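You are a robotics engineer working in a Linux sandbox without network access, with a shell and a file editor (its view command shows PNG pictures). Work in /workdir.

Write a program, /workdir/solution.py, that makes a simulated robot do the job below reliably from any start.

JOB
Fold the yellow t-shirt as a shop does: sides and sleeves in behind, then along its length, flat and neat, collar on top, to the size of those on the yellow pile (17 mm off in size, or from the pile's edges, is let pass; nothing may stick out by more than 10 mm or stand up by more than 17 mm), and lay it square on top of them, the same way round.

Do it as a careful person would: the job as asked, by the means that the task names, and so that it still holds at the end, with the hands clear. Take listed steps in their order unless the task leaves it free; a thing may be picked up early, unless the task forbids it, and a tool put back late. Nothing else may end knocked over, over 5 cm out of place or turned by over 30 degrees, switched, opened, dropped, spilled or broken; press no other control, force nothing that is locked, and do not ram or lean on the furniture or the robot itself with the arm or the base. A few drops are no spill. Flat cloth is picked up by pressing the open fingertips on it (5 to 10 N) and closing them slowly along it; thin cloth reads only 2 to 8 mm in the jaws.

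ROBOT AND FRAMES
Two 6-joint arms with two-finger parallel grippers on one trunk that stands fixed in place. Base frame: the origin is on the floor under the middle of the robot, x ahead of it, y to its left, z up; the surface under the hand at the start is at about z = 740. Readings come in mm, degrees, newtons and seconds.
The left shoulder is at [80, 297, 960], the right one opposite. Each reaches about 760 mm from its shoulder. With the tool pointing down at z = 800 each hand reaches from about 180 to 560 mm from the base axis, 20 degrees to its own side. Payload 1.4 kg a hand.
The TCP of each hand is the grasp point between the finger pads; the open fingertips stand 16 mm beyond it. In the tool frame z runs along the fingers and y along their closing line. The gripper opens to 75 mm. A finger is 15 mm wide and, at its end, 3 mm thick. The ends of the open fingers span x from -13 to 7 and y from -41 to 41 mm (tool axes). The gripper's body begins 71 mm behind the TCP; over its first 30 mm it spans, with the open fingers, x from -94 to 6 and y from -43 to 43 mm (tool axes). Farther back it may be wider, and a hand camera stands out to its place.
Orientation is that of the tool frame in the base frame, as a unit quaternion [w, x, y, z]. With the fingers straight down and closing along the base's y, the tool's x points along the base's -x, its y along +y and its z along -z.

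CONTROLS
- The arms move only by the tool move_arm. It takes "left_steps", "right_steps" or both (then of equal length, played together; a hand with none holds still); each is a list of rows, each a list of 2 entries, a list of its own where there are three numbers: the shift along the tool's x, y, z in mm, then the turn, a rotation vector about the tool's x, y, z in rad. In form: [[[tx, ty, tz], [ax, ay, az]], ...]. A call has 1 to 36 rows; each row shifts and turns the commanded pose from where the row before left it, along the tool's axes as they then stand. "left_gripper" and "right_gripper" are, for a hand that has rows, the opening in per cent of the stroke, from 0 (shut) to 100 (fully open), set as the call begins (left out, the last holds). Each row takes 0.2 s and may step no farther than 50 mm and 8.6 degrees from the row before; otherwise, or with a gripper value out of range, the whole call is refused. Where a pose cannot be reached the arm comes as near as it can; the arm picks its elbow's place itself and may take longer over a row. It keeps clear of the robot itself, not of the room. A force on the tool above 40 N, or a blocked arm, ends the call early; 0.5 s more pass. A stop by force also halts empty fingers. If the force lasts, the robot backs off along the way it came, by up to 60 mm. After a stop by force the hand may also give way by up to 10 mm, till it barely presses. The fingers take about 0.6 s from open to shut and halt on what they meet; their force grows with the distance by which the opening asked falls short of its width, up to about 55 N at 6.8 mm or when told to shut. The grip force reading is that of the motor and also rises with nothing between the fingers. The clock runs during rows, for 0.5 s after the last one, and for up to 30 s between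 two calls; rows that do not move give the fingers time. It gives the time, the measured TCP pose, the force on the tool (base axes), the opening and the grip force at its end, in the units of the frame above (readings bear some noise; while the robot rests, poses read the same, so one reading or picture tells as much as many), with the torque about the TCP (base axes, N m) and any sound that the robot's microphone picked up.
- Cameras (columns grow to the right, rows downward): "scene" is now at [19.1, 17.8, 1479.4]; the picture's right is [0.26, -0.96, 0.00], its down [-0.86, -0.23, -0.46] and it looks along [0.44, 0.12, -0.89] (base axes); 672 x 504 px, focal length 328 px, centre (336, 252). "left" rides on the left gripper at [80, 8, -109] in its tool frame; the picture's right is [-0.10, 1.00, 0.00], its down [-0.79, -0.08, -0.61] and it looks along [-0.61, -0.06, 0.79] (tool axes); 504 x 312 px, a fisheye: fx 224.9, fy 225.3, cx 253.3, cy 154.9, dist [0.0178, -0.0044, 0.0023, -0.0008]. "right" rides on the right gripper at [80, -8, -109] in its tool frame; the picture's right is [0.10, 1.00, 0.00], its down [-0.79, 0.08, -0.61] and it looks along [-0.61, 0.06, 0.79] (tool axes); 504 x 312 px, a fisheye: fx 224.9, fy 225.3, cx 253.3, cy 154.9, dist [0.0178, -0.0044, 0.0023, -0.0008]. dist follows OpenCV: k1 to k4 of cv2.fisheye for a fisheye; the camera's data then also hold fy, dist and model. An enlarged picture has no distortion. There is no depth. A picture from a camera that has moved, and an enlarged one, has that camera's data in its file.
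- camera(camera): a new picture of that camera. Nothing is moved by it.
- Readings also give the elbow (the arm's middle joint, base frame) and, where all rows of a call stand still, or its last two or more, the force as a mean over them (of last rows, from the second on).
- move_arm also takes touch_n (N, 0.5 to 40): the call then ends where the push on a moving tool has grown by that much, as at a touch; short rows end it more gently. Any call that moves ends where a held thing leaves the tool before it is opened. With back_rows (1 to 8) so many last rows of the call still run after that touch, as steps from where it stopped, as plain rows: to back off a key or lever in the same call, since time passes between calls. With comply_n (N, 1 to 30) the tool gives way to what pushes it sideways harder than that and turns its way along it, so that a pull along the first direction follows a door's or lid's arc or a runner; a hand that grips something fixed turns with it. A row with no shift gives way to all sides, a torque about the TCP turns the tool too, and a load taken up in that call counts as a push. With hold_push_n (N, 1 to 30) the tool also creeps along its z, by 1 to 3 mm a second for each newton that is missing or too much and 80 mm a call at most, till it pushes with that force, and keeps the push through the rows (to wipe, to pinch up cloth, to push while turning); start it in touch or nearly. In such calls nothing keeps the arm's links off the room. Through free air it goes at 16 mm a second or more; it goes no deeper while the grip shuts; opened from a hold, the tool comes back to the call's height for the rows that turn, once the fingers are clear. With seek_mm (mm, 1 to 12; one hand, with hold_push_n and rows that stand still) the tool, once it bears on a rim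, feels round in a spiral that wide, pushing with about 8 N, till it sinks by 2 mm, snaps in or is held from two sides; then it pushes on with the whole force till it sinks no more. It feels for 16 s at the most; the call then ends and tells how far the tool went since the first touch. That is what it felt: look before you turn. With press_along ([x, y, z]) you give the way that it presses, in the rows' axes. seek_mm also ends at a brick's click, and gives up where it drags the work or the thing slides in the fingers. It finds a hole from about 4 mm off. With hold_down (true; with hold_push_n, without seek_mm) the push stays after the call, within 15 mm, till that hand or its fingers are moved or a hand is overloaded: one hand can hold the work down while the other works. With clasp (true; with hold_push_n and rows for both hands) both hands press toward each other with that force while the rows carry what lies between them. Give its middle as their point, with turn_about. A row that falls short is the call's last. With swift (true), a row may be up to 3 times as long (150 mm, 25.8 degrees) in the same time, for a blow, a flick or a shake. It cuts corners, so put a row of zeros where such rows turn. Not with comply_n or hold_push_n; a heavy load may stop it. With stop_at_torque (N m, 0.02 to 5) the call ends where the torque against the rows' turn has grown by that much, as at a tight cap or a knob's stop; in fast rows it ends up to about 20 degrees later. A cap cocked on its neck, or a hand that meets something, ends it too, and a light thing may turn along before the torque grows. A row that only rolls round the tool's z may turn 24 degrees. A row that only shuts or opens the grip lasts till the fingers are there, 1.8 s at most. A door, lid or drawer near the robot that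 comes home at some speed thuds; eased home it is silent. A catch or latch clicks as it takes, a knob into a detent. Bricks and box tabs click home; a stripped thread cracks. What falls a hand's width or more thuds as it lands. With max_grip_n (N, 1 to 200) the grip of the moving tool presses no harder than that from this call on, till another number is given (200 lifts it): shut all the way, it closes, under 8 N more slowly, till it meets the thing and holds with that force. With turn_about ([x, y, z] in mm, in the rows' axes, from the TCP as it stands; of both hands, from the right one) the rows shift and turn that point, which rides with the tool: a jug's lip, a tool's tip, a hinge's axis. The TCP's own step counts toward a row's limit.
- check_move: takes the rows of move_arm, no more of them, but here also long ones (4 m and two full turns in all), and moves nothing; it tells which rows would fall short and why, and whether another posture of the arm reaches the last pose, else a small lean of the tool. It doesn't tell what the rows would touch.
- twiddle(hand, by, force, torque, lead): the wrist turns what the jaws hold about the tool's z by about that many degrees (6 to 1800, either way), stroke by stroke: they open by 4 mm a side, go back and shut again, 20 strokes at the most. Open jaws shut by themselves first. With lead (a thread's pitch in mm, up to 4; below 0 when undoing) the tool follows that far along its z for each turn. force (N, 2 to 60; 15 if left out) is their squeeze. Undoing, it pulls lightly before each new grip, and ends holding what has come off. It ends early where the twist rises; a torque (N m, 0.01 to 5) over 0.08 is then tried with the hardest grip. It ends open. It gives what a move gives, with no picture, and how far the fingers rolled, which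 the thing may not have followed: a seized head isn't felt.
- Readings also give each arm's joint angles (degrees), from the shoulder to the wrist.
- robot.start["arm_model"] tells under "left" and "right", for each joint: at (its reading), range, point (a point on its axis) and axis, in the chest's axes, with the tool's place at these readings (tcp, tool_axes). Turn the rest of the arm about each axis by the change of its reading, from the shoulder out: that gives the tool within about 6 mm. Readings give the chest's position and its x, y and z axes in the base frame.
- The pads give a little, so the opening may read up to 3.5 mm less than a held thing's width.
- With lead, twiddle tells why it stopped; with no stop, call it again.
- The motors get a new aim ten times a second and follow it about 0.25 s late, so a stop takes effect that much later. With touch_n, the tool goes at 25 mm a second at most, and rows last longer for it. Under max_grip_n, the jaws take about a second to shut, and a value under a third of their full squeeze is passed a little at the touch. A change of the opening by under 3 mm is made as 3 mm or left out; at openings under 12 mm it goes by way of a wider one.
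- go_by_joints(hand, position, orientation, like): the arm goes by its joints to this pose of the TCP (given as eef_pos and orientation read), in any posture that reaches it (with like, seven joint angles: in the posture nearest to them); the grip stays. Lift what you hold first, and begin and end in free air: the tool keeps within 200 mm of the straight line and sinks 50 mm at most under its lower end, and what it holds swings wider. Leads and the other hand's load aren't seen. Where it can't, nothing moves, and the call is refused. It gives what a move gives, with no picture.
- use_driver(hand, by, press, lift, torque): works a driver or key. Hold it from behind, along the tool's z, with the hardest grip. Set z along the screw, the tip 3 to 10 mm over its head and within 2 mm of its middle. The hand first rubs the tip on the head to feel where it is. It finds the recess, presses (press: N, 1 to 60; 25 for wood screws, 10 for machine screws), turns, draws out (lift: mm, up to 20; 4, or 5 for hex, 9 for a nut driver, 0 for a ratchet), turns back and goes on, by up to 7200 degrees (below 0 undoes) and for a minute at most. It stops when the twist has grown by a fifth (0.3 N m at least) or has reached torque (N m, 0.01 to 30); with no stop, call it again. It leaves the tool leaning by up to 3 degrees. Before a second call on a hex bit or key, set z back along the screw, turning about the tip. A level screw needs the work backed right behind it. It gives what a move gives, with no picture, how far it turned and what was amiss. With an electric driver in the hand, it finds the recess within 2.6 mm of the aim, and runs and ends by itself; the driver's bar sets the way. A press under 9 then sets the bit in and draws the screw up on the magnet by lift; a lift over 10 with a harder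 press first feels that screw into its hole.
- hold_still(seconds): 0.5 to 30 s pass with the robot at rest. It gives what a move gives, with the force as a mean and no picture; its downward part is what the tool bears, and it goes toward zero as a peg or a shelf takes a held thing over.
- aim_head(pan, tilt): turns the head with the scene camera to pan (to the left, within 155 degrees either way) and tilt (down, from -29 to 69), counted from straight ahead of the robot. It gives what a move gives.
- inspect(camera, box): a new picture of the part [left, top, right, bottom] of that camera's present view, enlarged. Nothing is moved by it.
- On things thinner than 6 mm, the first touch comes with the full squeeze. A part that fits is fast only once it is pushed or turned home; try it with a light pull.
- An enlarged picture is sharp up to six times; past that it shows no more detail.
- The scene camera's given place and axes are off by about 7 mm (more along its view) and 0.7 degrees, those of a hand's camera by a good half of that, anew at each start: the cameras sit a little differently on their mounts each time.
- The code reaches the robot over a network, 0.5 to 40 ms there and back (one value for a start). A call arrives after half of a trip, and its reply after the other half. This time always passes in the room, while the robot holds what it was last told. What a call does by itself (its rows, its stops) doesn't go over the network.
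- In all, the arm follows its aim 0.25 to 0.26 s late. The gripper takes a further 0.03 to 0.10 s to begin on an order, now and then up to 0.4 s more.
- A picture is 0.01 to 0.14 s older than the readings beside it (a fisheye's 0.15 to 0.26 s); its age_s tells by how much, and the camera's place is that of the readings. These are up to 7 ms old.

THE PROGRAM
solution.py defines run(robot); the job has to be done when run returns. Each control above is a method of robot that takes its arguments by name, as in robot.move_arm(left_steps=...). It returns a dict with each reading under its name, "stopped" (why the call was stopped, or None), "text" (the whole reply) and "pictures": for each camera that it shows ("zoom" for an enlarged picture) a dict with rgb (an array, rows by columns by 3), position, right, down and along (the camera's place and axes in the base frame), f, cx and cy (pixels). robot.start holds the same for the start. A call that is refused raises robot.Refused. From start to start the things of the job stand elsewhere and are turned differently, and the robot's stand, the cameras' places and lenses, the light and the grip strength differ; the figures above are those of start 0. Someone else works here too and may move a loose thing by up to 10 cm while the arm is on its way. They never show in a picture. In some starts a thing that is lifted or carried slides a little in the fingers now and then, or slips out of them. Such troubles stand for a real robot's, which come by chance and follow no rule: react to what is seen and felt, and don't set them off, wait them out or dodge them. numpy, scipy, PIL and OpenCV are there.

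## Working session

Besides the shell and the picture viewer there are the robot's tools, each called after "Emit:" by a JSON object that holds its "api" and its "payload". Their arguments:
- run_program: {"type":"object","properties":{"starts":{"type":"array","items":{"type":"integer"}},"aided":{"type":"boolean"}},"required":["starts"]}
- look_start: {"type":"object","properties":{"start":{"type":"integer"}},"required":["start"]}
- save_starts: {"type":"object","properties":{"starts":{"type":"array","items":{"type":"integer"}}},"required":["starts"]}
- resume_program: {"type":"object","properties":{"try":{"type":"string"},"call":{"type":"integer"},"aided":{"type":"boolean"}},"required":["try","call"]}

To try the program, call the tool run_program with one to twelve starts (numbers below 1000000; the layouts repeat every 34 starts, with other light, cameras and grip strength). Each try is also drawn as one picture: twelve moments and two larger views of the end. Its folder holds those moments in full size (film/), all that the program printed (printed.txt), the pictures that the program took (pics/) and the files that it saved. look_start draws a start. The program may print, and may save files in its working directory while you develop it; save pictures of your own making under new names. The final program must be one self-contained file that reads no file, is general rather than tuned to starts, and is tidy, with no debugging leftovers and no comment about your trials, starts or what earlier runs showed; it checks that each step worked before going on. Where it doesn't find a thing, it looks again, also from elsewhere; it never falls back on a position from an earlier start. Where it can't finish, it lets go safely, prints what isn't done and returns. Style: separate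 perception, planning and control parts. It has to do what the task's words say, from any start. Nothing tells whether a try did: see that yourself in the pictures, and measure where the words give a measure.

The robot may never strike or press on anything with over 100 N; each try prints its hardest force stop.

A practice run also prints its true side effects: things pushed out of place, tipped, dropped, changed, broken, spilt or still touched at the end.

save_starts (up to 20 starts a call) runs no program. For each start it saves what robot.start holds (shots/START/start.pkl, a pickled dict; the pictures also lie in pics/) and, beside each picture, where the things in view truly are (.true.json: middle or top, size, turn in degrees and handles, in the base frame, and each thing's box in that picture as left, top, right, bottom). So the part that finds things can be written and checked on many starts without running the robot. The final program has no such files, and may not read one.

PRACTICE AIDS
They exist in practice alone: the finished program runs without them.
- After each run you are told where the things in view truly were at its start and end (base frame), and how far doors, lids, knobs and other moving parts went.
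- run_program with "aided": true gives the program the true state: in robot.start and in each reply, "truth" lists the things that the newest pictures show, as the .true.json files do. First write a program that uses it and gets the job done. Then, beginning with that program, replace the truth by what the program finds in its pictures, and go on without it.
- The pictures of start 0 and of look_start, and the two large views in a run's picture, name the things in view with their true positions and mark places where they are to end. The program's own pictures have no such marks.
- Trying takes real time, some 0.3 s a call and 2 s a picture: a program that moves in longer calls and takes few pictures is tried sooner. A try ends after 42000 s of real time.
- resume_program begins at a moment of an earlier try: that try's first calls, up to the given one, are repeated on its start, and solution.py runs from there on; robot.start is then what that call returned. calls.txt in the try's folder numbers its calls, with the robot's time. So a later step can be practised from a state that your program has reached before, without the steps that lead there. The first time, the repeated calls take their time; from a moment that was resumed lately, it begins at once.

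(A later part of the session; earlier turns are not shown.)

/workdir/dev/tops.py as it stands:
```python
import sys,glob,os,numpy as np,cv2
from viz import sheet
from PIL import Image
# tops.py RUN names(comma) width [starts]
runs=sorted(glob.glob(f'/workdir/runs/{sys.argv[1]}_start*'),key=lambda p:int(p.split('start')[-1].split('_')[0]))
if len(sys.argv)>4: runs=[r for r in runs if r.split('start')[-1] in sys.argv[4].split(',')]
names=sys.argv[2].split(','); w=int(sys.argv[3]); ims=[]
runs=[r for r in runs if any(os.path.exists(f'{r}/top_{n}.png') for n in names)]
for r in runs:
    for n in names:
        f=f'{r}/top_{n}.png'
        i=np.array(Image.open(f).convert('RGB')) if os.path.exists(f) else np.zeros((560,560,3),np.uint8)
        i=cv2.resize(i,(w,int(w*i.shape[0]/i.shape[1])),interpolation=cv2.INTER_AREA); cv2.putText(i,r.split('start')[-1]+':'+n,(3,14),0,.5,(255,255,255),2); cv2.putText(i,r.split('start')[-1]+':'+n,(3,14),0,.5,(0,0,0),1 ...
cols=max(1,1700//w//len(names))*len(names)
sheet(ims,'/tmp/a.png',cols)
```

View /tmp/a.png

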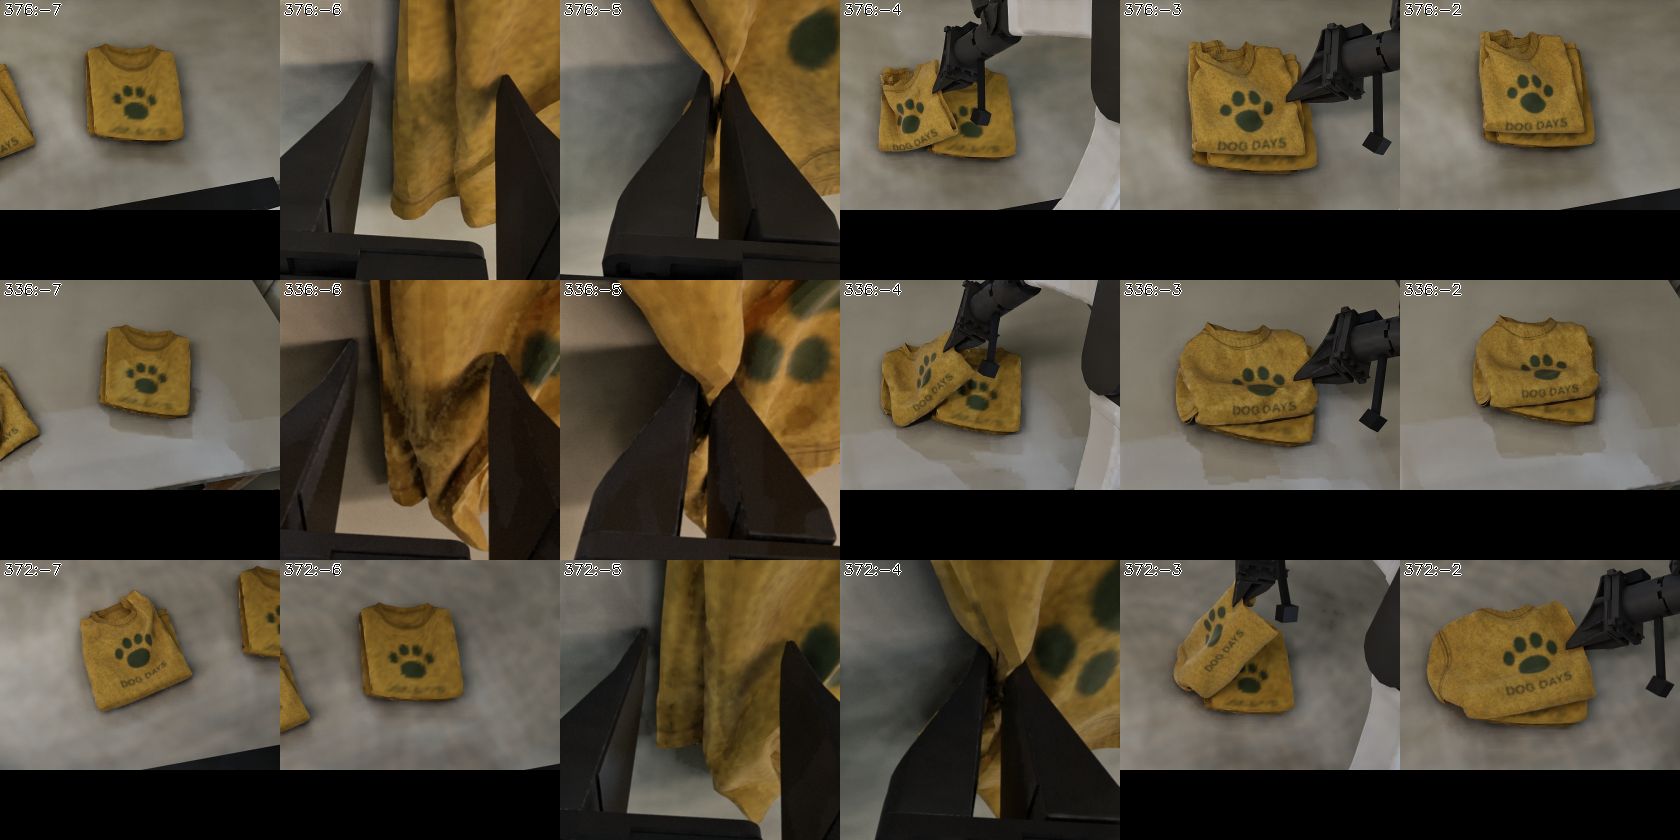

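```bash
cd /workdir/runs; for s in 0 39 76 113 150 187 225 261 299 336 372 376; do echo "=== $s $(grep VARIANT 022_start$s/log.txt | cut -c9-70)"; sed -n '/^3:/,/^4:/p' 022_start$s/log.txt | grep -v "TRUTH\|SLAB\|sees" | sed 's/np.float64//g; s/array//g' | cut -c1-200 ; done | head -230
```

```text
=== 0 spot 85 load 5 inside 42 inset 17 turns False high3 48 at 120 
3: at [487.1 345.7] -90.6 shift [ -3. -14.] -0.6 left [88. 90. 90. 89. 89. 88. 87. 86. 87. 93.] right [-90. -89. -87. -90. -91. -89. -87. -87. -86. -84.] end 424 [376. 409. 426. 417. 413. 412. 412. 41
[press 2] t=102.0 real=2199 gap=182
    l tip=[481.1 262.8 743.8] e=[-5.1  2.1  3.8] h/l/t=25/10/-2 F=[ 1.9  0.4 15.5] o=30.4
  left touch: off 0.8 sd 2.8
  landed {'left': (([-5.7,  4.9,  0.8]), 1.9, (14.7))}
[press 2] t=107.8 real=2447 gap=188
    r tip=[479.1 -53.5 739.8] e=[-3.9  0.8 -0.2] h/l/t=90/8/0 F=[-1.7 -0.9  7.2] o=14.2
[slid] t=110.2 real=2560 gap=165
    l tip=[577.6 197.7 754.6] e=[-2.7  0.2  2.6] h/l/t=-17/12/-0 F=[-7.1  1.5  0.3] o=1.9
    r tip=[364.1 -46.2 740.8] e=[ 0.3 -3.1  0.9] h/l/t=48/7/-0 F=[4.5 0.8 5.9] o=14.1
[slid] t=112.5 real=2658 gap=62
    l tip=[633.6  71.9 758.2] e=[-0.6  1.7  6.2] h/l/t=-56/32/7 F=[-6.7  2.5  0.6] o=1.9
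    r tip=[309.3  37.9 741.1] e=[-3.1  3.2  1.2] h/l/t=7/7/0 F=[-1.1 -3.9  5. ] o=14.1
4: at [704.7 101.3] -167.5 shift [  0.5 -29.1] 3.5 left [79. 84. 85. 87. 88. 87. 85. 85. 86. 80.] right [-54. -80. -80. -86. -88. -88. -86. -86. -85. -82.] end 418 [380. 401. 417. 412. 411. 409. 409. 
=== 39 spot 105 load 5 inside 32 inset 26 turns True high3 48 at 145 
3: at [492.1 351.9] -92.9 shift [ -3.  -18.5] 1.0 left [91. 91. 90. 90. 90. 89. 90. 89. 93. 98.] right [-88. -89. -92. -91. -91. -90. -89. -90. -90. -89.] end 433 [413. 421. 433. 424. 421. 421. 421. 4
[press 2] t=98.0 real=1941 gap=130
    l tip=[487.  245.6 747.3] e=[ 0.2 -1.4  7.3] h/l/t=22/8/-0 F=[0.6 0.4 8. ] o=29.9
  left touch: off 4.3 sd 2.8
  landed {'left': (([-1. ,  1.1,  4.4]), 2.2, (10.6))}
[press 2] t=102.6 real=2151 gap=136
    r tip=[473.9 -46.8 742.1] e=[1.8 0.9 2.1] h/l/t=88/8/-0 F=[ 0.4 -0.6  7.8] o=13.9
[slid] t=105.0 real=2264 gap=132
    l tip=[566.4 176.9 752.2] e=[-1.4 -1.9  0.2] h/l/t=-18/8/-0 F=[-5.3  1.4  0.4] o=2.2
    r tip=[363.9 -45.3 743.7] e=[ 0.3 -4.2  1.6] h/l/t=47/8/-0 F=[4.5 0.9 6.3] o=13.9
[slid] t=107.4 real=2379 gap=39
    l tip=[613.7  63.3 753.6] e=[ 2.4 -0.   1.6] h/l/t=-57/24/4 F=[-5.4  2.3  1.1] o=2.2
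    r tip=[309.9  26.7 744. ] e=[-3.2 -2.5  1.9] h/l/t=7/7/-0 F=[-0.8 -3.9  7.3] o=13.6
4: at [699.9  78.1] -170.0 shift [ 9. -7.] 1.0 left [75. 82. 85. 88. 90. 91. 89. 87. 89. 91.] right [-96. -94. -88. -83. -86. -87. -88. -90. -91. -90.] end 424 [399. 408. 415. 411. 412. 411. 414. 420.
=== 76 spot 85 load 7 inside 42 inset 24 turns True high3 48 at 165 p
3: at [507.8 343.4] -91.9 shift [ 0.  -4.9] 0.4 left [82. 84. 84. 85. 85. 86. 85. 83. 83. 83.] right [-86. -85. -82. -84. -85. -84. -84. -85. -85. -79.] end 438 [355. 434. 430. 428. 426. 427. 431. 439
[press 2] t=98.1 real=2019 gap=164
    l tip=[502.8 258.5 748.5] e=[-2.2  0.   8.5] h/l/t=23/8/0 F=[-1.2  0.7  9.6] o=29.9
  left touch: off 5.5 sd 2.8
  landed {'left': (([-2.1,  0.8,  5.3]), 2.2, (9.5))}
[press 2] t=102.8 real=2237 gap=164
    r tip=[495.3 -55.8 739.5] e=[ 0.9  0.6 -0.5] h/l/t=89/8/0 F=[-2.7  0.1  7.8] o=13.7
[slid] t=105.2 real=2367 gap=154
    l tip=[588.6 189.6 751.9] e=[-0.8 -0.6 -0.1] h/l/t=-18/12/-0 F=[-4.1  0.6  1.4] o=1.8
    r tip=[372.4 -51.3 741.7] e=[-1.  -5.2  2.2] h/l/t=48/7/-0 F=[ 4.5 -0.1  9.8] o=13.3
[slid] t=107.9 real=2461 gap=49
    l tip=[634.8  65.8 755.6] e=[ 4.  -0.6  3.6] h/l/t=-57/31/6 F=[-0.1  0.9  1.4] o=1.8
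    r tip=[309.9  30.9 741.3] e=[-2.8  0.9  1.9] h/l/t=6/7/0 F=[ 0.1 -4.8  8.1] o=13.7
4: at [714.1  77.6] -172.3 shift [-5.  -4.3] -1.3 left [82. 81. 81. 82. 81. 81. 80. 79. 78. 77.] right [-82. -80. -83. -83. -82. -79. -78. -78. -79. -75.] end 446 [146. 430. 430. 435. 436. 438. 440. 4
=== 113 spot 105 load 7 inside 32 inset 17 turns True high3 48 at 185 
3: at [496.9 346.6] -90.3 shift [  1.  -18.8] 1.2 left [89. 89. 90. 91. 92. 93. 90. 86. 84. 86.] right [-82. -80. -89. -94. -93. -91. -88. -87. -86. -84.] end 441 [351. 434. 434. 429. 427. 427. 430. 4
[press 2] t=101.0 real=2146 gap=133
    l tip=[492.1 242.4 747.3] e=[-4.2  0.7  7.3] h/l/t=25/7/1 F=[ 2.3  0.6 10.9] o=29.9
  left touch: off 4.3 sd 2.9
  landed {'left': (([-4.1,  0.7,  3.9]), 2.0, (9.1))}
[press 2] t=106.8 real=2415 gap=134
    r tip=[492.  -52.2 741.2] e=[-2.7  1.2  1.2] h/l/t=89/8/0 F=[-0.1  0.1  8.7] o=13.4
[slid] t=109.3 real=2510 gap=129
    l tip=[564.7 179.2 750.9] e=[-5.9 -0.4 -1.1] h/l/t=-18/7/-0 F=[-5.2  2.2  1.6] o=2.0
    r tip=[370.4 -46.9 742.5] e=[-0.2 -3.5  1.3] h/l/t=48/8/-1 F=[5.6 1.  8.8] o=13.4
[slid] t=111.7 real=2651 gap=30
    l tip=[614.9  64.2 754.2] e=[ 4.3 -2.   2.2] h/l/t=-58/23/4 F=[1.1 0.  3.4] o=2.0
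    r tip=[311.4  35.  742.7] e=[-1.5  1.4  1.6] h/l/t=7/7/-0 F=[-0.1 -5.2  9.3] o=13.4
4: at [697.7  75.7] -172.9 shift [11.5 -5. ] -1.9 left [91. 93. 93. 93. 94. 95. 88. 85. 84. 83.] right [-86. -92. -95. -96. -91. -90. -87. -87. -84. -83.] end 433 [375. 420. 423. 418. 419. 419. 423. 4
=== 150 spot 85 load 5 inside 42 inset 17 turns False high3 66 at 145 
3: at [500.8 339.3] -92.7 shift [  2.  -11.4] 0.1 left [87. 90. 91. 91. 91. 92. 91. 90. 92. 94.] right [-87. -88. -90. -90. -92. -93. -93. -92. -92. -90.] end 434 [414. 423. 430. 422. 419. 420. 422. 4
[press 2] t=95.9 real=2089 gap=159
    l tip=[496.5 255.2 747.5] e=[-0.3  0.8  7.5] h/l/t=23/8/-0 F=[ 0.3  1.5 10.7] o=29.6
  left touch: off 4.5 sd 2.8
  landed {'left': (([0.1, 0.7, 4.4]), 1.4, (9.3))}
[press 2] t=101.3 real=2319 gap=159
    r tip=[480.2 -56.7 743.4] e=[-1.7  3.6  3.4] h/l/t=87/8/-0 F=[1.1 1.9 7.1] o=14.3
[slid] t=103.8 real=2415 gap=135
    l tip=[588.8 181.2 754.1] e=[ 1.8 -4.6  2.1] h/l/t=-19/12/-0 F=[-6.   1.4  1.8] o=1.4
    r tip=[362.6 -46.4 744.6] e=[-4.9 -3.2  1.2] h/l/t=47/7/-0 F=[4.1 1.5 6. ] o=14.3
[slid] t=106.1 real=2512 gap=34
    l tip=[630.1  66.7 751.1] e=[-0.9  2.9 -0.9] h/l/t=-56/29/5 F=[-0.6 -0.4  2.6] o=1.4
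    r tip=[313.3  34.1 745. ] e=[-2.   1.1  1.6] h/l/t=7/7/0 F=[-1.1 -4.4  6.2] o=14.1
4: at [710.4  68.7] -173.8 shift [0.  3.9] -2.8 left [84. 87. 88. 90. 88. 89. 91. 90. 93. 92.] right [-84. -83. -86. -90. -93. -93. -92. -91. -89. -85.] end 434 [393. 421. 434. 426. 423. 422. 424. 426
=== 187 spot 105 load 5 inside 32 inset 26 turns True high3 66 at 165 
3: at [503.8 354.8] -96.9 shift [ -3.  -20.7] 0.6 left [ 88.  90.  90.  91.  91.  92.  93.  95.  98. 102.] right [-88. -87. -90. -92. -93. -94. -92. -93. -99. -94.] end 442 [420. 429. 443. 433. 430. 4
[press 2] t=103.6 real=2221 gap=135
    l tip=[491.7 250.3 744.7] e=[ 0.5 -0.3  4.7] h/l/t=19/8/0 F=[0.1 1.2 8.8] o=29.3
  left touch: off 1.7 sd 2.8
  landed {'left': (([-0.1, -0.7,  2. ]), 1.7, (9.4))}
[press 7] t=109.4 real=2477 gap=130
    r tip=[457.2 -38.8 741.4] e=[1.4 3.5 6.4] h/l/t=82/9/-0 F=[0.5 1.9 7.5] o=13.6
[slid] t=111.8 real=2642 gap=123
    l tip=[565.1 172.7 749.2] e=[-3.5 -3.4 -2.8] h/l/t=-20/8/-1 F=[-5.9  1.3  0.3] o=1.7
    r tip=[359.9 -35.3 743.6] e=[ 1.4 -3.2  2.2] h/l/t=45/8/-0 F=[4.9 1.6 6.4] o=13.6
  SHORT ['right'] row 8 (row 8: the arm would meet the robot's body; short by 5.0 mm and 2.0 degrees)
  STOP stopped in row 1 (left hand): the force on the tool changed by as much as was asked; the commanded pose now lies on the row's line, as far along as the tool got
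  SHORT ['right'] row 2 (row 2: the arm would meet the robot's body; short by 5.0 mm and 2.0 degrees)
  STOP stopped in row 2 (right hand): the force on the tool changed by as much as was asked; the commanded pose now lies on the row's line, as far along as the tool got
  SHORT ['right'] row 2 (row 2: the arm would meet the robot's body; short by 9.0 mm and 6.0 degrees)
  STOP stopped in row 1 (left hand): the force on the tool changed by as much as was asked; the commanded pose now lies on the row's line, as far along as the tool got
[slid] t=118.3 real=3031 gap=56
    l tip=[608.5  62.  753. ] e=[0. 0. 0.] h/l/t=-58/26/3 F=[-1.6  1.6  0.8] o=1.7
    r tip=[319.1  28.5 745.8] e=[0. 0. 0.] h/l/t=10/10/2 F=[ 0.8 -1.2  4.5] o=13.6
4: at [704.7  86. ] -170.0 shift [  3. -14.] 1.0 left [76. 83. 88. 91. 93. 93. 92. 92. 96. 99.] right [-84. -91. -81. -87. -92. -92. -91. -94. -99. -91.] end 434 [410. 421. 433. 428. 425. 423. 423. 42
=== 225 spot 85 load 7 inside 42 inset 24 turns True high3 66 at 165 p
3: at [499.2 341.1] -90.8 shift [  1.  -12.8] 0.4 left [89. 88. 84. 85. 86. 83. 82. 83. 85. 87.] right [-79. -82. -84. -88. -90. -88. -83. -83. -82. -79.] end 439 [287. 436. 433. 426. 426. 426. 429. 4
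[press 2] t=97.5 real=2259 gap=152
    l tip=[496.6 258.5 746.9] e=[-1.4  2.4  6.9] h/l/t=25/8/0 F=[ 3.   0.1 10.2] o=29.4
  left touch: off 3.9 sd 2.8
  landed {'left': (([-4.1,  6.8,  3.6]), 1.9, (11.0))}
[press 2] t=103.4 real=2504 gap=153
    r tip=[493.9 -56.3 741.4] e=[0.2 2.6 1.4] h/l/t=90/8/-0 F=[ 1.2 -0.1  9.4] o=14.3
[slid] t=105.9 real=2643 gap=141
    l tip=[589.7 194.2 753.2] e=[ 1.  -1.6  1.2] h/l/t=-17/12/-0 F=[-7.2  1.4  1.7] o=1.9
    r tip=[368.5 -49.6 743.3] e=[-4.9 -3.1  1.9] h/l/t=48/7/-0 F=[4.6 0.4 8. ] o=14.3
[slid] t=108.3 real=2763 gap=35
    l tip=[639.4  71.1 754.7] e=[2.9 2.  2.7] h/l/t=-56/31/6 F=[-5.6  1.8  2.8] o=1.9
    r tip=[311.3  33.6 744.6] e=[-3.3  2.7  3.2] h/l/t=7/7/0 F=[ 0.8 -3.9  8.2] o=14.3
4: at [714.7  73.3] -173.1 shift [-5.  0.] -2.1 left [82. 82. 81. 82. 82. 80. 79. 79. 81. 81.] right [-78. -79. -82. -83. -83. -81. -80. -79. -79. -78.] end 447 [181. 441. 436. 435. 437. 438. 441. 448
=== 261 spot 105 load 7 inside 32 inset 17 turns True high3 66 at 185 
3: at [481.1 334.2] -88.2 shift [ 2.  -5.2] 0.4 left [86. 89. 89. 91. 93. 91. 91. 90. 89. 89.] right [-85. -89. -90. -94. -94. -89. -89. -91. -92. -92.] end 419 [395. 405. 418. 408. 407. 406. 409. 414
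[press 2] t=103.4 real=2368 gap=147
    l tip=[483.1 229.7 744.6] e=[-1.3  0.4  4.6] h/l/t=27/8/0 F=[1.  0.3 8.3] o=30.5
  left touch: off 1.6 sd 2.8
  landed {'left': (([-3.7,  4.2,  1.8]), 0.0, (9.5))}
  MISSED ['left']
[press 2] t=114.1 real=2745 gap=150
    l tip=[481.8 231.3 743.5] e=[-2.6  2.   3.5] h/l/t=26/8/0 F=[ 1.9 -1.1 11.6] o=38.1
  left touch: off 0.5 sd 2.8
  landed {'left': (([-5.5,  6.1,  1. ]), 3.1, (12.8))}
[press 12] t=121.4 real=3160 gap=159
    r tip=[495.2 -63.8 736. ] e=[1.4 1.7 6. ] h/l/t=92/8/-0 F=[1.5 0.5 9.9] o=12.6
[slid] t=123.8 real=3302 gap=148
    l tip=[569.4 180.5 754.3] e=[0.5 0.9 2.3] h/l/t=-16/9/0 F=[-5.7  1.5  0.3] o=3.1
    r tip=[405.8 -52.8 738.5] e=[33.   1.4  2.4] h/l/t=49/13/-5 F=[8.2 0.7 5.4] o=14.6
[slid] t=126.2 real=3415 gap=51
    l tip=[622.1  67.3 754.1] e=[5.4 0.1 2.1] h/l/t=-56/27/6 F=[-2.3  1.   1. ] o=3.1
    r tip=[343.2   5.6 738.9] e=[ 29.4 -23.9   2.9] h/l/t=5/13/-6 F=[ 4.1 -9.1  9.8] o=14.3
4: at [711.7 102.5] -162.1 shift [ -6.6 -29.3] 8.9 left [70. 82. 88. 89. 90. 90. 90. 92. 88. 56.] right [-79. -79. -80. -95. -98. -96. -93. -90. -86. -54.] end 395 [367. 383. 390. 387. 382. 383. 385. 
=== 299 spot 85 load 5 inside 42 inset 17 turns False high3 48 at 145 
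3: at [502.2 341.5] -92.4 shift [ -2.  -13.6] 0.7 left [82. 84. 82. 84. 84. 86. 86. 85. 85. 87.] right [-80. -79. -83. -86. -86. -85. -85. -87. -85. -79.] end 434 [350. 428. 429. 423. 423. 422. 426. 4
[press 2] t=97.7 real=2076 gap=168
    l tip=[499.8 257.1 746.8] e=[1.  0.6 6.8] h/l/t=23/8/-0 F=[ 2.2 -0.2  8.9] o=29.5
  left touch: off 3.8 sd 2.8
  landed {'left': (([-1.4,  6.5,  3.9]), 1.8, (11.6))}
[press 7] t=103.5 real=2342 gap=170
    r tip=[485.3 -59.9 740.4] e=[-0.4 -1.7  5.4] h/l/t=87/8/0 F=[ 4.4  1.8 10.9] o=12.9
[slid] t=106.0 real=2440 gap=157
    l tip=[589.6 196.9 754.7] e=[-0.8  4.1  2.7] h/l/t=-18/10/0 F=[-3.4  0.5  2.8] o=1.6
    r tip=[365.  -52.4 742.3] e=[-1.8 -5.   2. ] h/l/t=47/7/-0 F=[3.7 0.5 6.8] o=12.8
[slid] t=108.5 real=2562 gap=47
    l tip=[637.7  71.9 749.8] e=[ 1.3  5.4 -2.2] h/l/t=-56/28/6 F=[-5.1  3.4  3.4] o=1.5
    r tip=[307.   31.4 742.6] e=[-3.2  0.4  2.2] h/l/t=6/7/-0 F=[-1.4 -4.   6.5] o=12.8
4: at [710.6  70.9] -173.1 shift [-0.5  1.8] -2.1 left [79. 83. 84. 84. 85. 85. 84. 82. 83. 81.] right [-79. -77. -83. -85. -86. -85. -85. -84. -82. -79.] end 439 [306. 424. 435. 428. 430. 429. 432. 4
=== 336 spot 105 load 5 inside 32 inset 26 turns True high3 48 at 115 
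3: at [488.9 345.1] -92.5 shift [ -2.  -17.6] -0.6 left [89. 90. 89. 89. 91. 91. 90. 90. 91. 95.] right [-91. -89. -86. -90. -91. -92. -89. -89. -89. -93.] end 429 [405. 414. 429. 424. 419. 415. 415. 
[press 2] t=101.5 real=2188 gap=143
    l tip=[484.7 241.2 748.5] e=[0.4 1.  8.5] h/l/t=23/8/-0 F=[ 2.   0.5 11.4] o=29.5
  left touch: off 5.5 sd 2.8
  landed {'left': (([-2. ,  6.2,  5. ]), 0.0, (11.2))}
  MISSED ['left']
[press 2] t=113.2 real=2624 gap=148
    l tip=[476.1 238.9 747.1] e=[-8.2 -1.3  7.1] h/l/t=22/12/-2 F=[ 2.1 -0.7 14.4] o=38.0
  left touch: off 4.1 sd 2.7
  landed {'left': (([-10.4,   7.5,   3.7]), 2.3, (13.8))}
[press 2] t=118.0 real=2889 gap=151
    r tip=[466.5 -54.3 739.7] e=[-4.9  0.2 -0.3] h/l/t=88/8/1 F=[2.2 1.2 7.9] o=14.1
[slid] t=120.4 real=3041 gap=141
    l tip=[561.  183.7 756.3] e=[-3.  -2.5  4.3] h/l/t=-18/12/1 F=[-5.7  0.6  1.3] o=2.3
    r tip=[355.3 -45.6 742.3] e=[-2.3 -4.5  2.7] h/l/t=47/8/-0 F=[3.7 1.  6.5] o=13.9
[slid] t=122.9 real=3139 gap=54
    l tip=[616.8  73.4 758.3] e=[0.6 0.3 6.3] h/l/t=-57/28/8 F=[-2.6  1.1  0.8] o=2.3
    r tip=[307.4  37.5 741.5] e=[-4.   1.9  1.9] h/l/t=6/7/0 F=[-0.8 -3.8  6.9] o=14.0
4: at [713.1  99.5] -168.1 shift [ -7.5 -26.1] 2.9 left [77. 81. 83. 86. 89. 91. 89. 87. 89. 90.] right [-47. -94. -76. -85. -87. -87. -86. -86. -94. -94.] end 424 [398. 408. 423. 420. 418. 413. 412. 
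=== 372 spot 85 load 7 inside 42 inset 24 turns True high3 48 at 115 p
3: at [485.7 343.1] -89.4 shift [ -1.  -20.7] 0.8 left [92. 92. 91. 91. 89. 88. 85. 86. 86. 88.] right [-87. -89. -91. -90. -90. -89. -88. -87. -85. -82.] end 427 [353. 409. 422. 414. 411. 412. 415. 4
[press 12] t=106.1 real=2330 gap=177
    l tip=[491.5 258.2 738.9] e=[4.9 0.2 8.9] h/l/t=26/9/-0 F=[ 0.7 -0.6  8.8] o=28.9
  left touch: off -4.1 sd 2.9
  landed {'left': (([ 4.4,  0.8, -2.5]), 0.0, (10.4))}
  MISSED ['left']
[press 7] t=117.4 real=2650 gap=178
    l tip=[490.6 259.3 739.6] e=[4.1 1.2 4.6] h/l/t=26/9/0 F=[ 0.4  0.1 10. ] o=38.1
  left touch: off -3.4 sd 2.8
  landed {'left': (([ 3.9,  1.6, -1.8]), 2.4, (11.3))}
[press 7] t=123.9 real=3046 gap=178
    r tip=[488.6 -55.  738.6] e=[-1.3  1.9  3.6] h/l/t=91/8/0 F=[ 0.2  1.1 10.8] o=13.8
[slid] t=126.4 real=3192 gap=156
    l tip=[578.4 188.4 745.4] e=[-7.7 -1.  -6.6] h/l/t=-17/7/-1 F=[-4.9  0.2  0. ] o=2.4
    r tip=[366.8 -49.4 740. ] e=[-2.6 -2.8  1.5] h/l/t=48/7/-0 F=[ 3.8  0.7 10. ] o=13.8
[slid] t=129.0 real=3344 gap=43
    l tip=[634.4  58.5 751.6] e=[ 1.5 -2.4 -0.4] h/l/t=-57/27/5 F=[-4.4  1.2  0.8] o=2.2
    r tip=[310.   33.8 740.4] e=[-3.8  1.6  1.9] h/l/t=6/7/1 F=[-0.4 -4.6  9.3] o=13.8
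4: at [707.4  87.9] -170.3 shift [ -0.  -15.5] 0.7 left [84. 87. 89. 90. 89. 86. 84. 84. 86. 82.] right [-74. -73. -88. -89. -88. -87. -86. -86. -82. -80.] end 418 [326. 399. 414. 405. 405. 406. 407. 
=== 376 spot 105 load 7 inside 32 inset 17 turns True high3 48 at 115 
3: at [495.9 349. ] -93.4 shift [ -0.  -20.3] 1.8 left [86. 85. 86. 86. 84. 83. 80. 81. 82. 81.] right [-85. -85. -84. -86. -84. -84. -83. -82. -79. -75.] end 428 [212. 423. 418. 416. 416. 418. 423. 4
[press 2] t=108.6 real=2609 gap=140
    l tip=[488.7 245.3 745.8] e=[-0.8  1.1  5.8] h/l/t=22/8/0 F=[ 0.5 -0.3 10.5] o=28.9
  left touch: off 2.8 sd 2.8
  landed {'left': (([-2. ,  4. ,  3.1]), 2.0, (10.0))}
[press 2] t=113.1 real=2864 gap=142
    r tip=[472.4 -48.8 744.3] e=[0.6 1.5 4.3] h/l/t=87/8/-0 F=[ 0.7 -0.4  9.1] o=13.6
[slid] t=116.0 real=3056 gap=137
    l tip=[565.8 178.5 752.9] e=[-4.4 -1.4  0.9] h/l/t=-19/8/-0 F=[-4.   1.8  0.3] o=2.0
    r tip=[355.8 -48.1 745. ] e=[-7.4 -7.6  0.7] h/l/t=46/6/-0 F=[4.2 0.9 8. ] o=13.6
  SHORT ['right'] row 9 (row 9: the arm would meet the robot's body; short by 4.0 mm and 2.0 degrees)
  STOP stopped in row 1 (left hand): the force on the tool changed by as much as was asked; the commanded pose now lies on the row's line, as far along as the tool got
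  SHORT ['right'] row 1 (row 1: the arm would meet the robot's body; short by 6.0 mm and 2.0 degrees)
  STOP stopped in row 1 (left hand): the force on the tool changed by as much as was asked; the commanded pose now lies on the row's line, as far along as the tool got
  SHORT ['right'] row 1 (row 1: the arm would meet the robot's body; short by 8.0 mm and 2.0 degrees)
  STOP stopped in row 2 (right hand): the force on the tool changed by as much as was asked; the commanded pose now lies on the row's line, as far along as the tool got
[slid] t=122.3 real=3371 gap=58
    l tip=[613.7  63.7 753.5] e=[0. 0. 0.] h/l/t=-57/29/3 F=[-0.1  0.6  0.9] o=1.7
    r tip=[311.1  25.9 747.2] e=[0. 0. 0.] h/l/t=7/8/0 F=[ 0.6 -0.9  2.9] o=13.6
4: at [712.3  76.1] -170.4 shift [-3.  -3.1] 0.6 left [78. 78. 77. 78. 77. 76. 75. 75. 75. 73.] right [-84. -77. -72. -76. -77. -78. -78. -76. -74. -72.] end 440 [  9. 413. 422. 426. 429. 434. 439. 43
```

```bash
cd /workdir/dev; python tops.py 022 3,4,t 185
```

```text
(no output)
```

View /tmp/a.png

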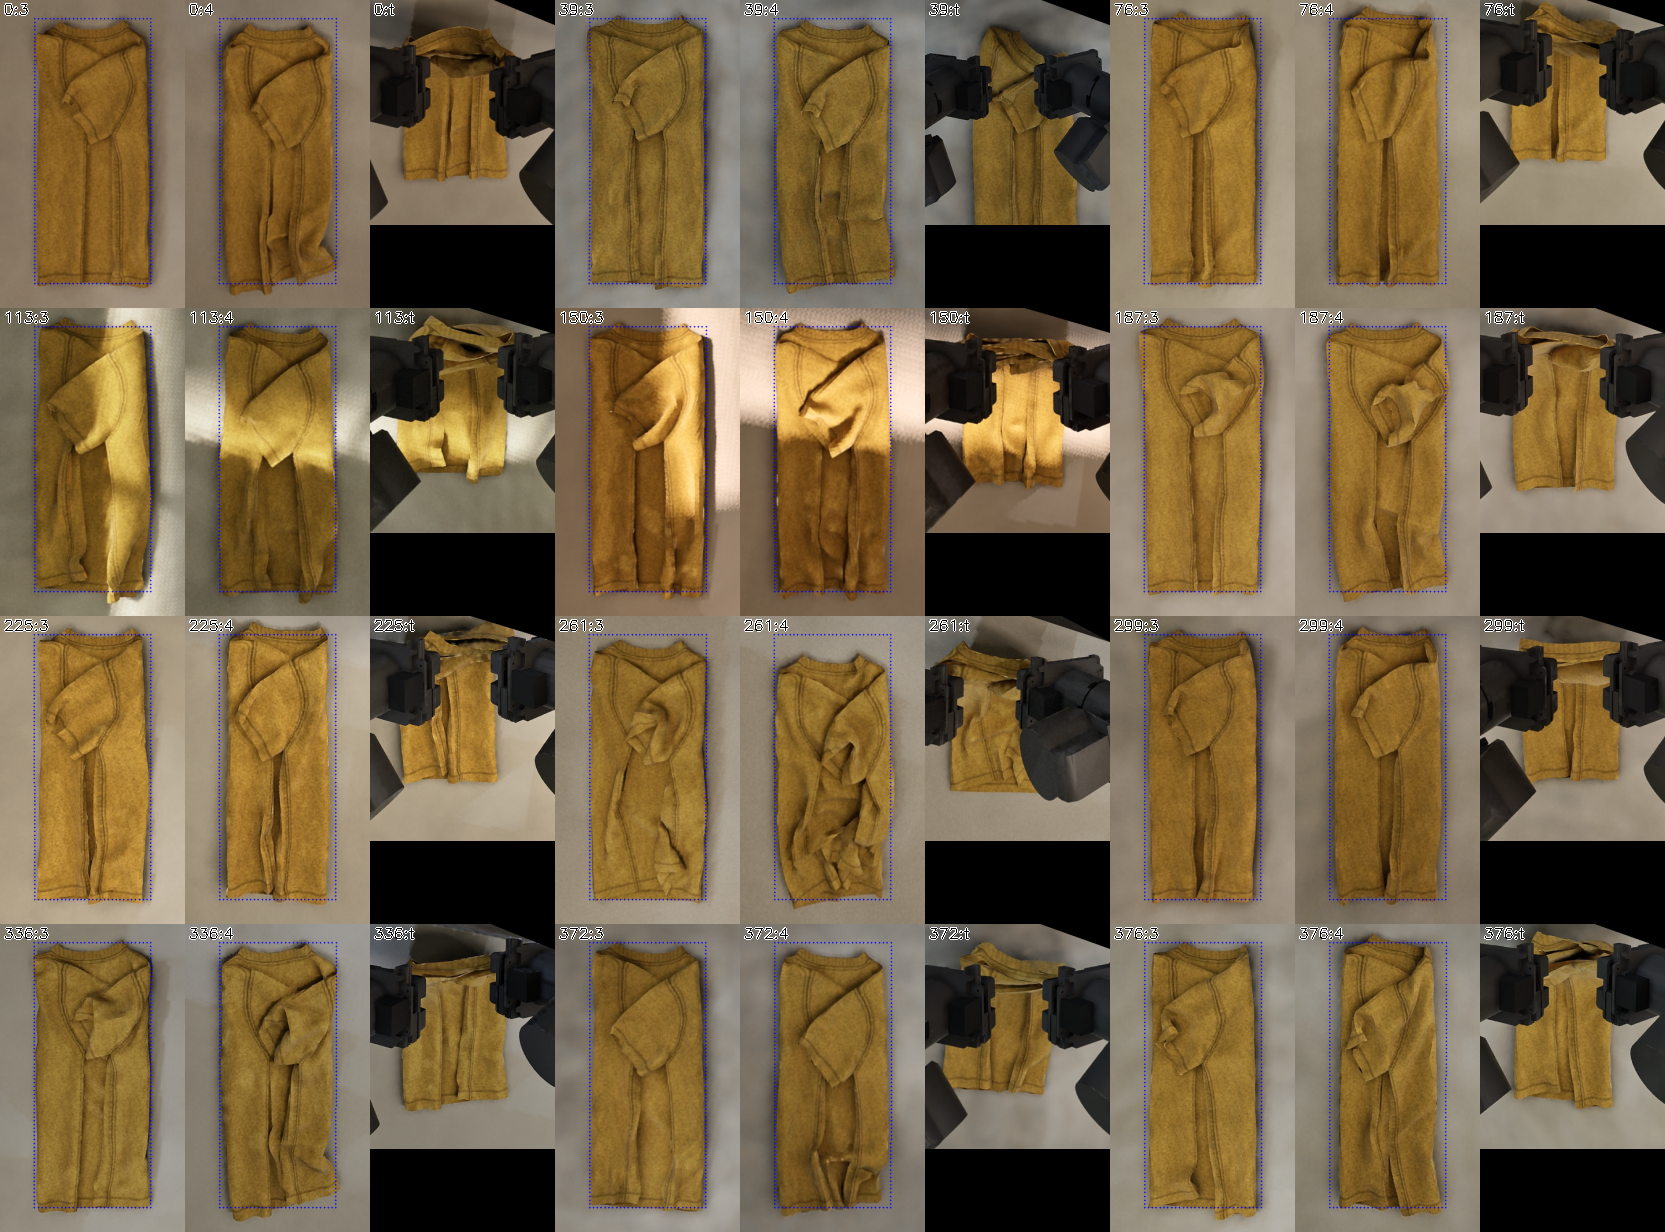

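```bash
cd /workdir/dev; python tops.py 022 1,2 280; cd ../runs; for s in 0 39 76 113 150 187 225 261 299 336 372 376; do echo "=== $s"; sed -n '1,/^3:/p' 022_start$s/log.txt | grep  "^[0-2]:\|far edge\|held\|landed\|MISS\|STOP\|SHORT" | sed 's/np.float64//g; s/array//g' | cut -c1-200 ; done
```

```text
=== 0
0: shift [3.1 0.6] -0.2 share 1.00 strain 0.2
  landed {'left': (([-4.8, -2. , -0.5]), 3.0, (12.0)), 'right': (([-2. ,  0.5, -7.5]), 2.9, (10.7))}
1: shift [10.3 -1.2] 2.7 share 0.85 strain 1.4
  landed {'left': (([-3.8, -0.8,  1.2]), 2.9, (10.8)), 'right': (([ 1.4,  0.1, -0.4]), 3.0, (9.8))}
2: shift [-2.3 15.5] 2.1 share 0.98 strain 0.6
  far edge [87. 86. 86. 86. 85. 84. 82. 82. 87. 90.]
  landed {'left': (([ 2.7,  2.2, -1.1]), 2.7, (19.9)), 'right': (([ 5.9,  0.8, -2.8]), 3.2, (11.1))}
  held {'left': ([  7.8, -31.3]), 'right': ([ 305.6, -101.6])} got {'left': ([  5.6, -49.7]), 'right': ([ 304.5, -116.8])}
=== 39
0: shift [-1.5 -1. ] 0.1 share 1.00 strain 0.2
  landed {'left': (([-2.9, -1.3,  1.5]), 2.0, (7.2)), 'right': (([-0.2, -0.2,  0.4]), 2.2, (7.8))}
1: shift [ 21.3 -17.8] 0.6 share 0.62 strain 0.8
  landed {'left': (([-6.9, -1. , -1.2]), 3.1, (10.1)), 'right': (([-1.9, -3.8,  1. ]), 3.3, (7.9))}
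2: shift [-7.6 24.5] -1.8 share 0.98 strain 0.5
  far edge [89. 88. 85. 84. 84. 84. 84. 85. 94. 99.]
  landed {'left': (([3. , 1.9, 0.1]), 2.9, (7.0)), 'right': (([ 5.4,  0.7, -0.6]), 2.2, (9.5))}
  held {'left': ([  6.5, -36.7]), 'right': ([ 314.7, -111.2])} got {'left': ([  4.3, -54.8]), 'right': ([ 313.5, -126.9])}
=== 76
0: shift [-5.8 -0.4] 0.0 share 1.00 strain 0.2
  landed {'left': (([-3. , -0.5,  3.4]), 3.2, (13.9)), 'right': (([12.5, 10.4,  4.5]), 2.9, (9.3))}
1: shift [12.4  0.2] 0.4 share 0.96 strain 1.4
  landed {'left': (([-1.8,  1.4, -0.1]), 3.2, (8.8)), 'right': (([-0.9, -3.1,  0.4]), 2.9, (9.9))}
2: shift [-3.3 27.1] -0.4 share 0.98 strain 0.3
  far edge [91. 90. 90. 90. 92. 92. 91. 91. 92. 93.]
  landed {'left': (([ 9.8,  0.1, -2. ]), 2.9, (11.6)), 'right': (([ 4.7, -2. , -0.4]), 1.8, (8.8))}
  held {'left': ([ 16. , -45.3]), 'right': ([ 322.4, -118.4])} got {'left': ([ 15.2, -56.5]), 'right': ([ 324.1, -134.5])}
=== 113
0: shift [-5.7 -0. ] -0.1 share 1.00 strain 0.2
  landed {'left': (([-0. , -5.1, -0.6]), 2.0, (9.1)), 'right': (([6.2, 5.7, 2.1]), 2.0, (10.4))}
1: shift [  1.6 -20. ] 2.1 share 0.88 strain 1.7
  landed {'left': (([-4.9, -3. , -0.7]), 3.3, (11.7)), 'right': (([-0.6,  0.8, -0.6]), 3.3, (9.5))}
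2: shift [-7.3 29.9] 0.5 share 1.00 strain 0.6
  far edge [82. 83. 84. 84. 85. 87. 88. 85. 88. 93.]
  landed {'left': (([ 1.3, -0.2, -0. ]), 3.3, (7.7)), 'right': (([ 3.4, -0.4,  0.8]), 2.6, (8.3))}
  held {'left': ([  7.7, -21.7]), 'right': ([ 315.1, -116.6])} got {'left': ([  7.8, -41.4]), 'right': ([ 315.3, -134.3])}
=== 150
0: shift [-3.7  0. ] -0.1 share 1.00 strain 0.2
  landed {'left': (([ 0.2, -0.8,  3.7]), 3.6, (10.7)), 'right': (([3.7, 1.5, 4.2]), 3.2, (8.7))}
1: shift [24.9  0.2] -1.7 share 0.98 strain 1.4
  landed {'left': (([-2.9, -1.5,  1.8]), 3.1, (8.9)), 'right': (([ 1.6, -2. ,  2.1]), 3.7, (9.0))}
2: shift [-0.8 26.7] -0.8 share 0.99 strain 0.5
  far edge [86. 88. 90. 89. 91. 92. 92. 91. 95. 97.]
  landed {'left': (([9.3, 0.8, 0.6]), 2.7, (10.6)), 'right': (([ 2.4, -1.6,  1.1]), 2.6, (10.0))}
  held {'left': ([  9.7, -33.8]), 'right': ([ 310.3, -119.8])} got {'left': ([  8.3, -45.6]), 'right': ([ 311.8, -138.4])}
=== 187
0: shift [-7.5 -0.8] 0.1 share 1.00 strain 0.2
  landed {'left': (([-0.7, -3.3,  3.4]), 2.9, (11.5)), 'right': (([2. , 0.2, 3.5]), 3.2, (9.9))}
1: shift [31.6 14.8] -3.3 share 0.99 strain 0.8
  landed {'left': (([-0.4, -1.3,  1.3]), 3.2, (8.5)), 'right': (([-1.5, -2.4,  0. ]), 3.5, (9.3))}
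2: shift [-9.6 38. ] -5.5 share 0.98 strain 0.7
  far edge [87. 89. 88. 88. 87. 87. 88. 91. 93. 96.]
  SHORT ['right'] row 2 (row 2: the arm would meet the robot's body; short by 11.0 mm and 0.0 degrees)
  STOP stopped in row 3 (right hand): the force on the tool changed by as much as was asked; the commanded pose now lies on the row's line, as far along as the tool got
  SHORT ['right'] row 2 (row 2: the arm would meet the robot's body; short by 17.0 mm and 0.0 degrees)
  STOP stopped in row 3 (right hand): the force on the tool changed by as much as was asked; the commanded pose now lies on the row's line, as far along as the tool got
  SHORT ['right'] row 2 (row 2: the arm would meet the robot's body; short by 11.0 mm and 0.0 degrees)
  STOP stopped in row 1 (left hand): the force on the tool changed by as much as was asked; the commanded pose now lies on the row's line, as far along as the tool got
  SHORT ['right'] row 1 (row 1: the arm would meet the robot's body; short by 13.0 mm and 2.0 degrees)
  STOP stopped in row 2 (left hand): the force on the tool changed by as much as was asked; the commanded pose now lies on the row's line, as far along as the tool got
  SHORT ['right'] row 1 (row 1: the arm would meet the robot's body; short by 23.0 mm and 3.0 degrees)
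  STOP stopped in row 3 (right hand): the force on the tool changed by as much as was asked; the commanded pose now lies on the row's line, as far along as the tool got
  landed {'left': (([-5.4, -0.4,  2.9]), 2.3, (1.4)), 'right': (([-0.4, -3.3,  1.8]), 2.3, (0.0))}
  held {'left': ([ 13.5, -37.7]), 'right': ([ 323.7, -116.4])} got {'left': ([ 14.7, -63.9]), 'right': ([ 326.9, -137.3])}
=== 225
0: shift [-4.6 -1. ] 0.1 share 1.00 strain 0.2
  landed {'left': (([-0.4,  1.3,  4.1]), 3.7, (9.6)), 'right': (([1.1, 3.8, 1.4]), 2.8, (9.9))}
1: shift [11.4 17.2] -3.4 share 0.89 strain 1.0
  landed {'left': (([-3. ,  0.9,  1.7]), 3.1, (11.5)), 'right': (([-1.9, -1.5,  0.6]), 3.1, (9.5))}
2: shift [-1.9 26.4] 0.9 share 0.98 strain 0.5
  far edge [91. 89. 87. 88. 87. 87. 86. 87. 92. 96.]
  landed {'left': (([4.9, 3.6, 1.1]), 3.4, (9.9)), 'right': (([ 3.3, -3.5,  0.9]), 3.1, (9.8))}
  held {'left': ([  9.6, -41.6]), 'right': ([ 316.9, -116.1])} got {'left': ([  5.8, -57.8]), 'right': ([ 320.3, -133.6])}
=== 261
0: shift [3.9 0.5] -0.1 share 1.00 strain 0.1
  landed {'left': (([-3.7,  1.2,  0.3]), 3.6, (7.1)), 'right': (([-0.7,  2.3, -0.2]), 3.1, (9.2))}
1: shift [18.3 -4.5] 1.3 share 0.68 strain 1.1
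  landed {'left': (([-6. , -1.8, -1.9]), 2.2, (10.4)), 'right': (([ 1.7,  1.1, -1.4]), 3.1, (8.4))}
2: shift [4.5 0.9] 3.4 share 0.91 strain 0.7
  far edge [91. 93. 92. 94. 93. 92. 93. 93. 93. 91.]
  landed {'left': (([ 3.5,  0.3, -2.1]), 2.5, (9.0)), 'right': (([ 7.3,  2.7, -3.2]), 2.5, (9.0))}
  held {'left': ([ 18.8, -49.6]), 'right': ([ 293.5, -101.2])} got {'left': ([ 18.5, -67.2]), 'right': ([ 290.7, -114.9])}
=== 299
0: shift [-2.4  0.5] -0.1 share 1.00 strain 0.1
  landed {'left': (([-1.1,  1.1,  2.5]), 3.2, (9.6)), 'right': (([10.2,  3.5,  4.7]), 2.8, (9.6))}
1: shift [24.7 -4.6] -1.2 share 0.97 strain 0.8
  landed {'left': (([-1.7,  0.4,  0.2]), 3.0, (10.8)), 'right': (([0.5, 1.4, 1.8]), 2.9, (9.0))}
2: shift [ 1.1 30.2] -1.1 share 0.99 strain 0.5
  far edge [86. 88. 87. 88. 88. 91. 92. 92. 93. 95.]
  landed {'left': (([ 8.9,  2.7, -0.7]), 2.9, (10.7)), 'right': (([ 9.8, -1.1,  0.3]), 3.2, (10.7))}
  held {'left': ([ 10.3, -33.3]), 'right': ([ 303.7, -114.4])} got {'left': ([  7.1, -45.7]), 'right': ([ 304.2, -125.6])}
=== 336
0: shift [0.  0.4] -0.0 share 1.00 strain 0.2
  landed {'left': (([-6. ,  2. ,  0.4]), 3.3, (11.6)), 'right': (([-3.3,  2.7, -7.8]), 2.8, (11.2))}
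1: shift [9.7 2.8] 1.7 share 0.83 strain 1.0
  landed {'left': (([-4.3, -0. , -0.5]), 2.9, (11.1)), 'right': (([ 1.2,  0.3, -1.2]), 3.4, (9.3))}
2: shift [-2.4 20.9] 0.0 share 0.98 strain 0.7
  far edge [93. 91. 85. 84. 84. 83. 82. 82. 85. 91.]
  landed {'left': (([ 2.3,  1.6, -0.5]), 2.4, (11.4)), 'right': (([ 0.8, -1.7, -0.7]), 1.6, (9.8))}
  held {'left': ([ 14.4, -47.3]), 'right': ([ 320.2, -108.3])} got {'left': ([ 12.6, -66.2]), 'right': ([ 321.9, -128.4])}
=== 372
0: shift [2.4 1.6] -0.3 share 1.00 strain 0.2
  landed {'left': (([-4.4,  6.6,  0.7]), 1.9, (10.8)), 'right': (([4.3, 1.8, 1.3]), 2.2, (9.3))}
1: shift [ 16.4 -21. ] 3.3 share 0.81 strain 1.6
  landed {'left': (([-2.6, -2.1, -3.2]), 2.7, (10.2)), 'right': (([ 2.8,  1.3, -2.3]), 3.5, (9.5))}
2: shift [-1.8 20.8] 1.8 share 1.00 strain 0.5
  far edge [82. 84. 85. 84. 84. 84. 83. 83. 86. 89.]
  landed {'left': (([ 6.7, -0.1, -3.9]), 2.7, (8.6)), 'right': (([ 2.8, -2.1, -4.6]), 2.7, (11.0))}
  held {'left': ([  8.2, -25.9]), 'right': ([ 300.6, -108.3])} got {'left': ([  8.1, -40.2]), 'right': ([ 302.6, -126.4])}
=== 376
0: shift [-3.9  0.5] -0.1 share 1.00 strain 0.2
  landed {'left': (([ 0.4, -1.2,  2.9]), 3.7, (12.0)), 'right': (([8.2, 2.6, 6.7]), 2.7, (10.0))}
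1: shift [29.4  6.6] -0.9 share 0.96 strain 1.8
  landed {'left': (([-2.7, -0.5,  2.7]), 3.1, (10.6)), 'right': (([-0.5,  1. ,  2.7]), 2.7, (10.7))}
2: shift [-7.3 30.3] -3.3 share 0.97 strain 0.6
  far edge [85. 85. 87. 88. 87. 87. 90. 94. 96. 97.]
  landed {'left': (([1.4, 0.9, 3.1]), 2.7, (9.1)), 'right': (([ 2.8, -2.6,  1.8]), 0.3, (9.4))}
  MISSED ['right']
  landed {'right': (([ 4.6, -2.9,  1.7]), 2.7, (12.3))}
  held {'left': ([  5.4, -28.3]), 'right': ([ 307.1, -118.1])} got {'left': ([  4.3, -48. ]), 'right': ([ 309.7, -134.3])}
```

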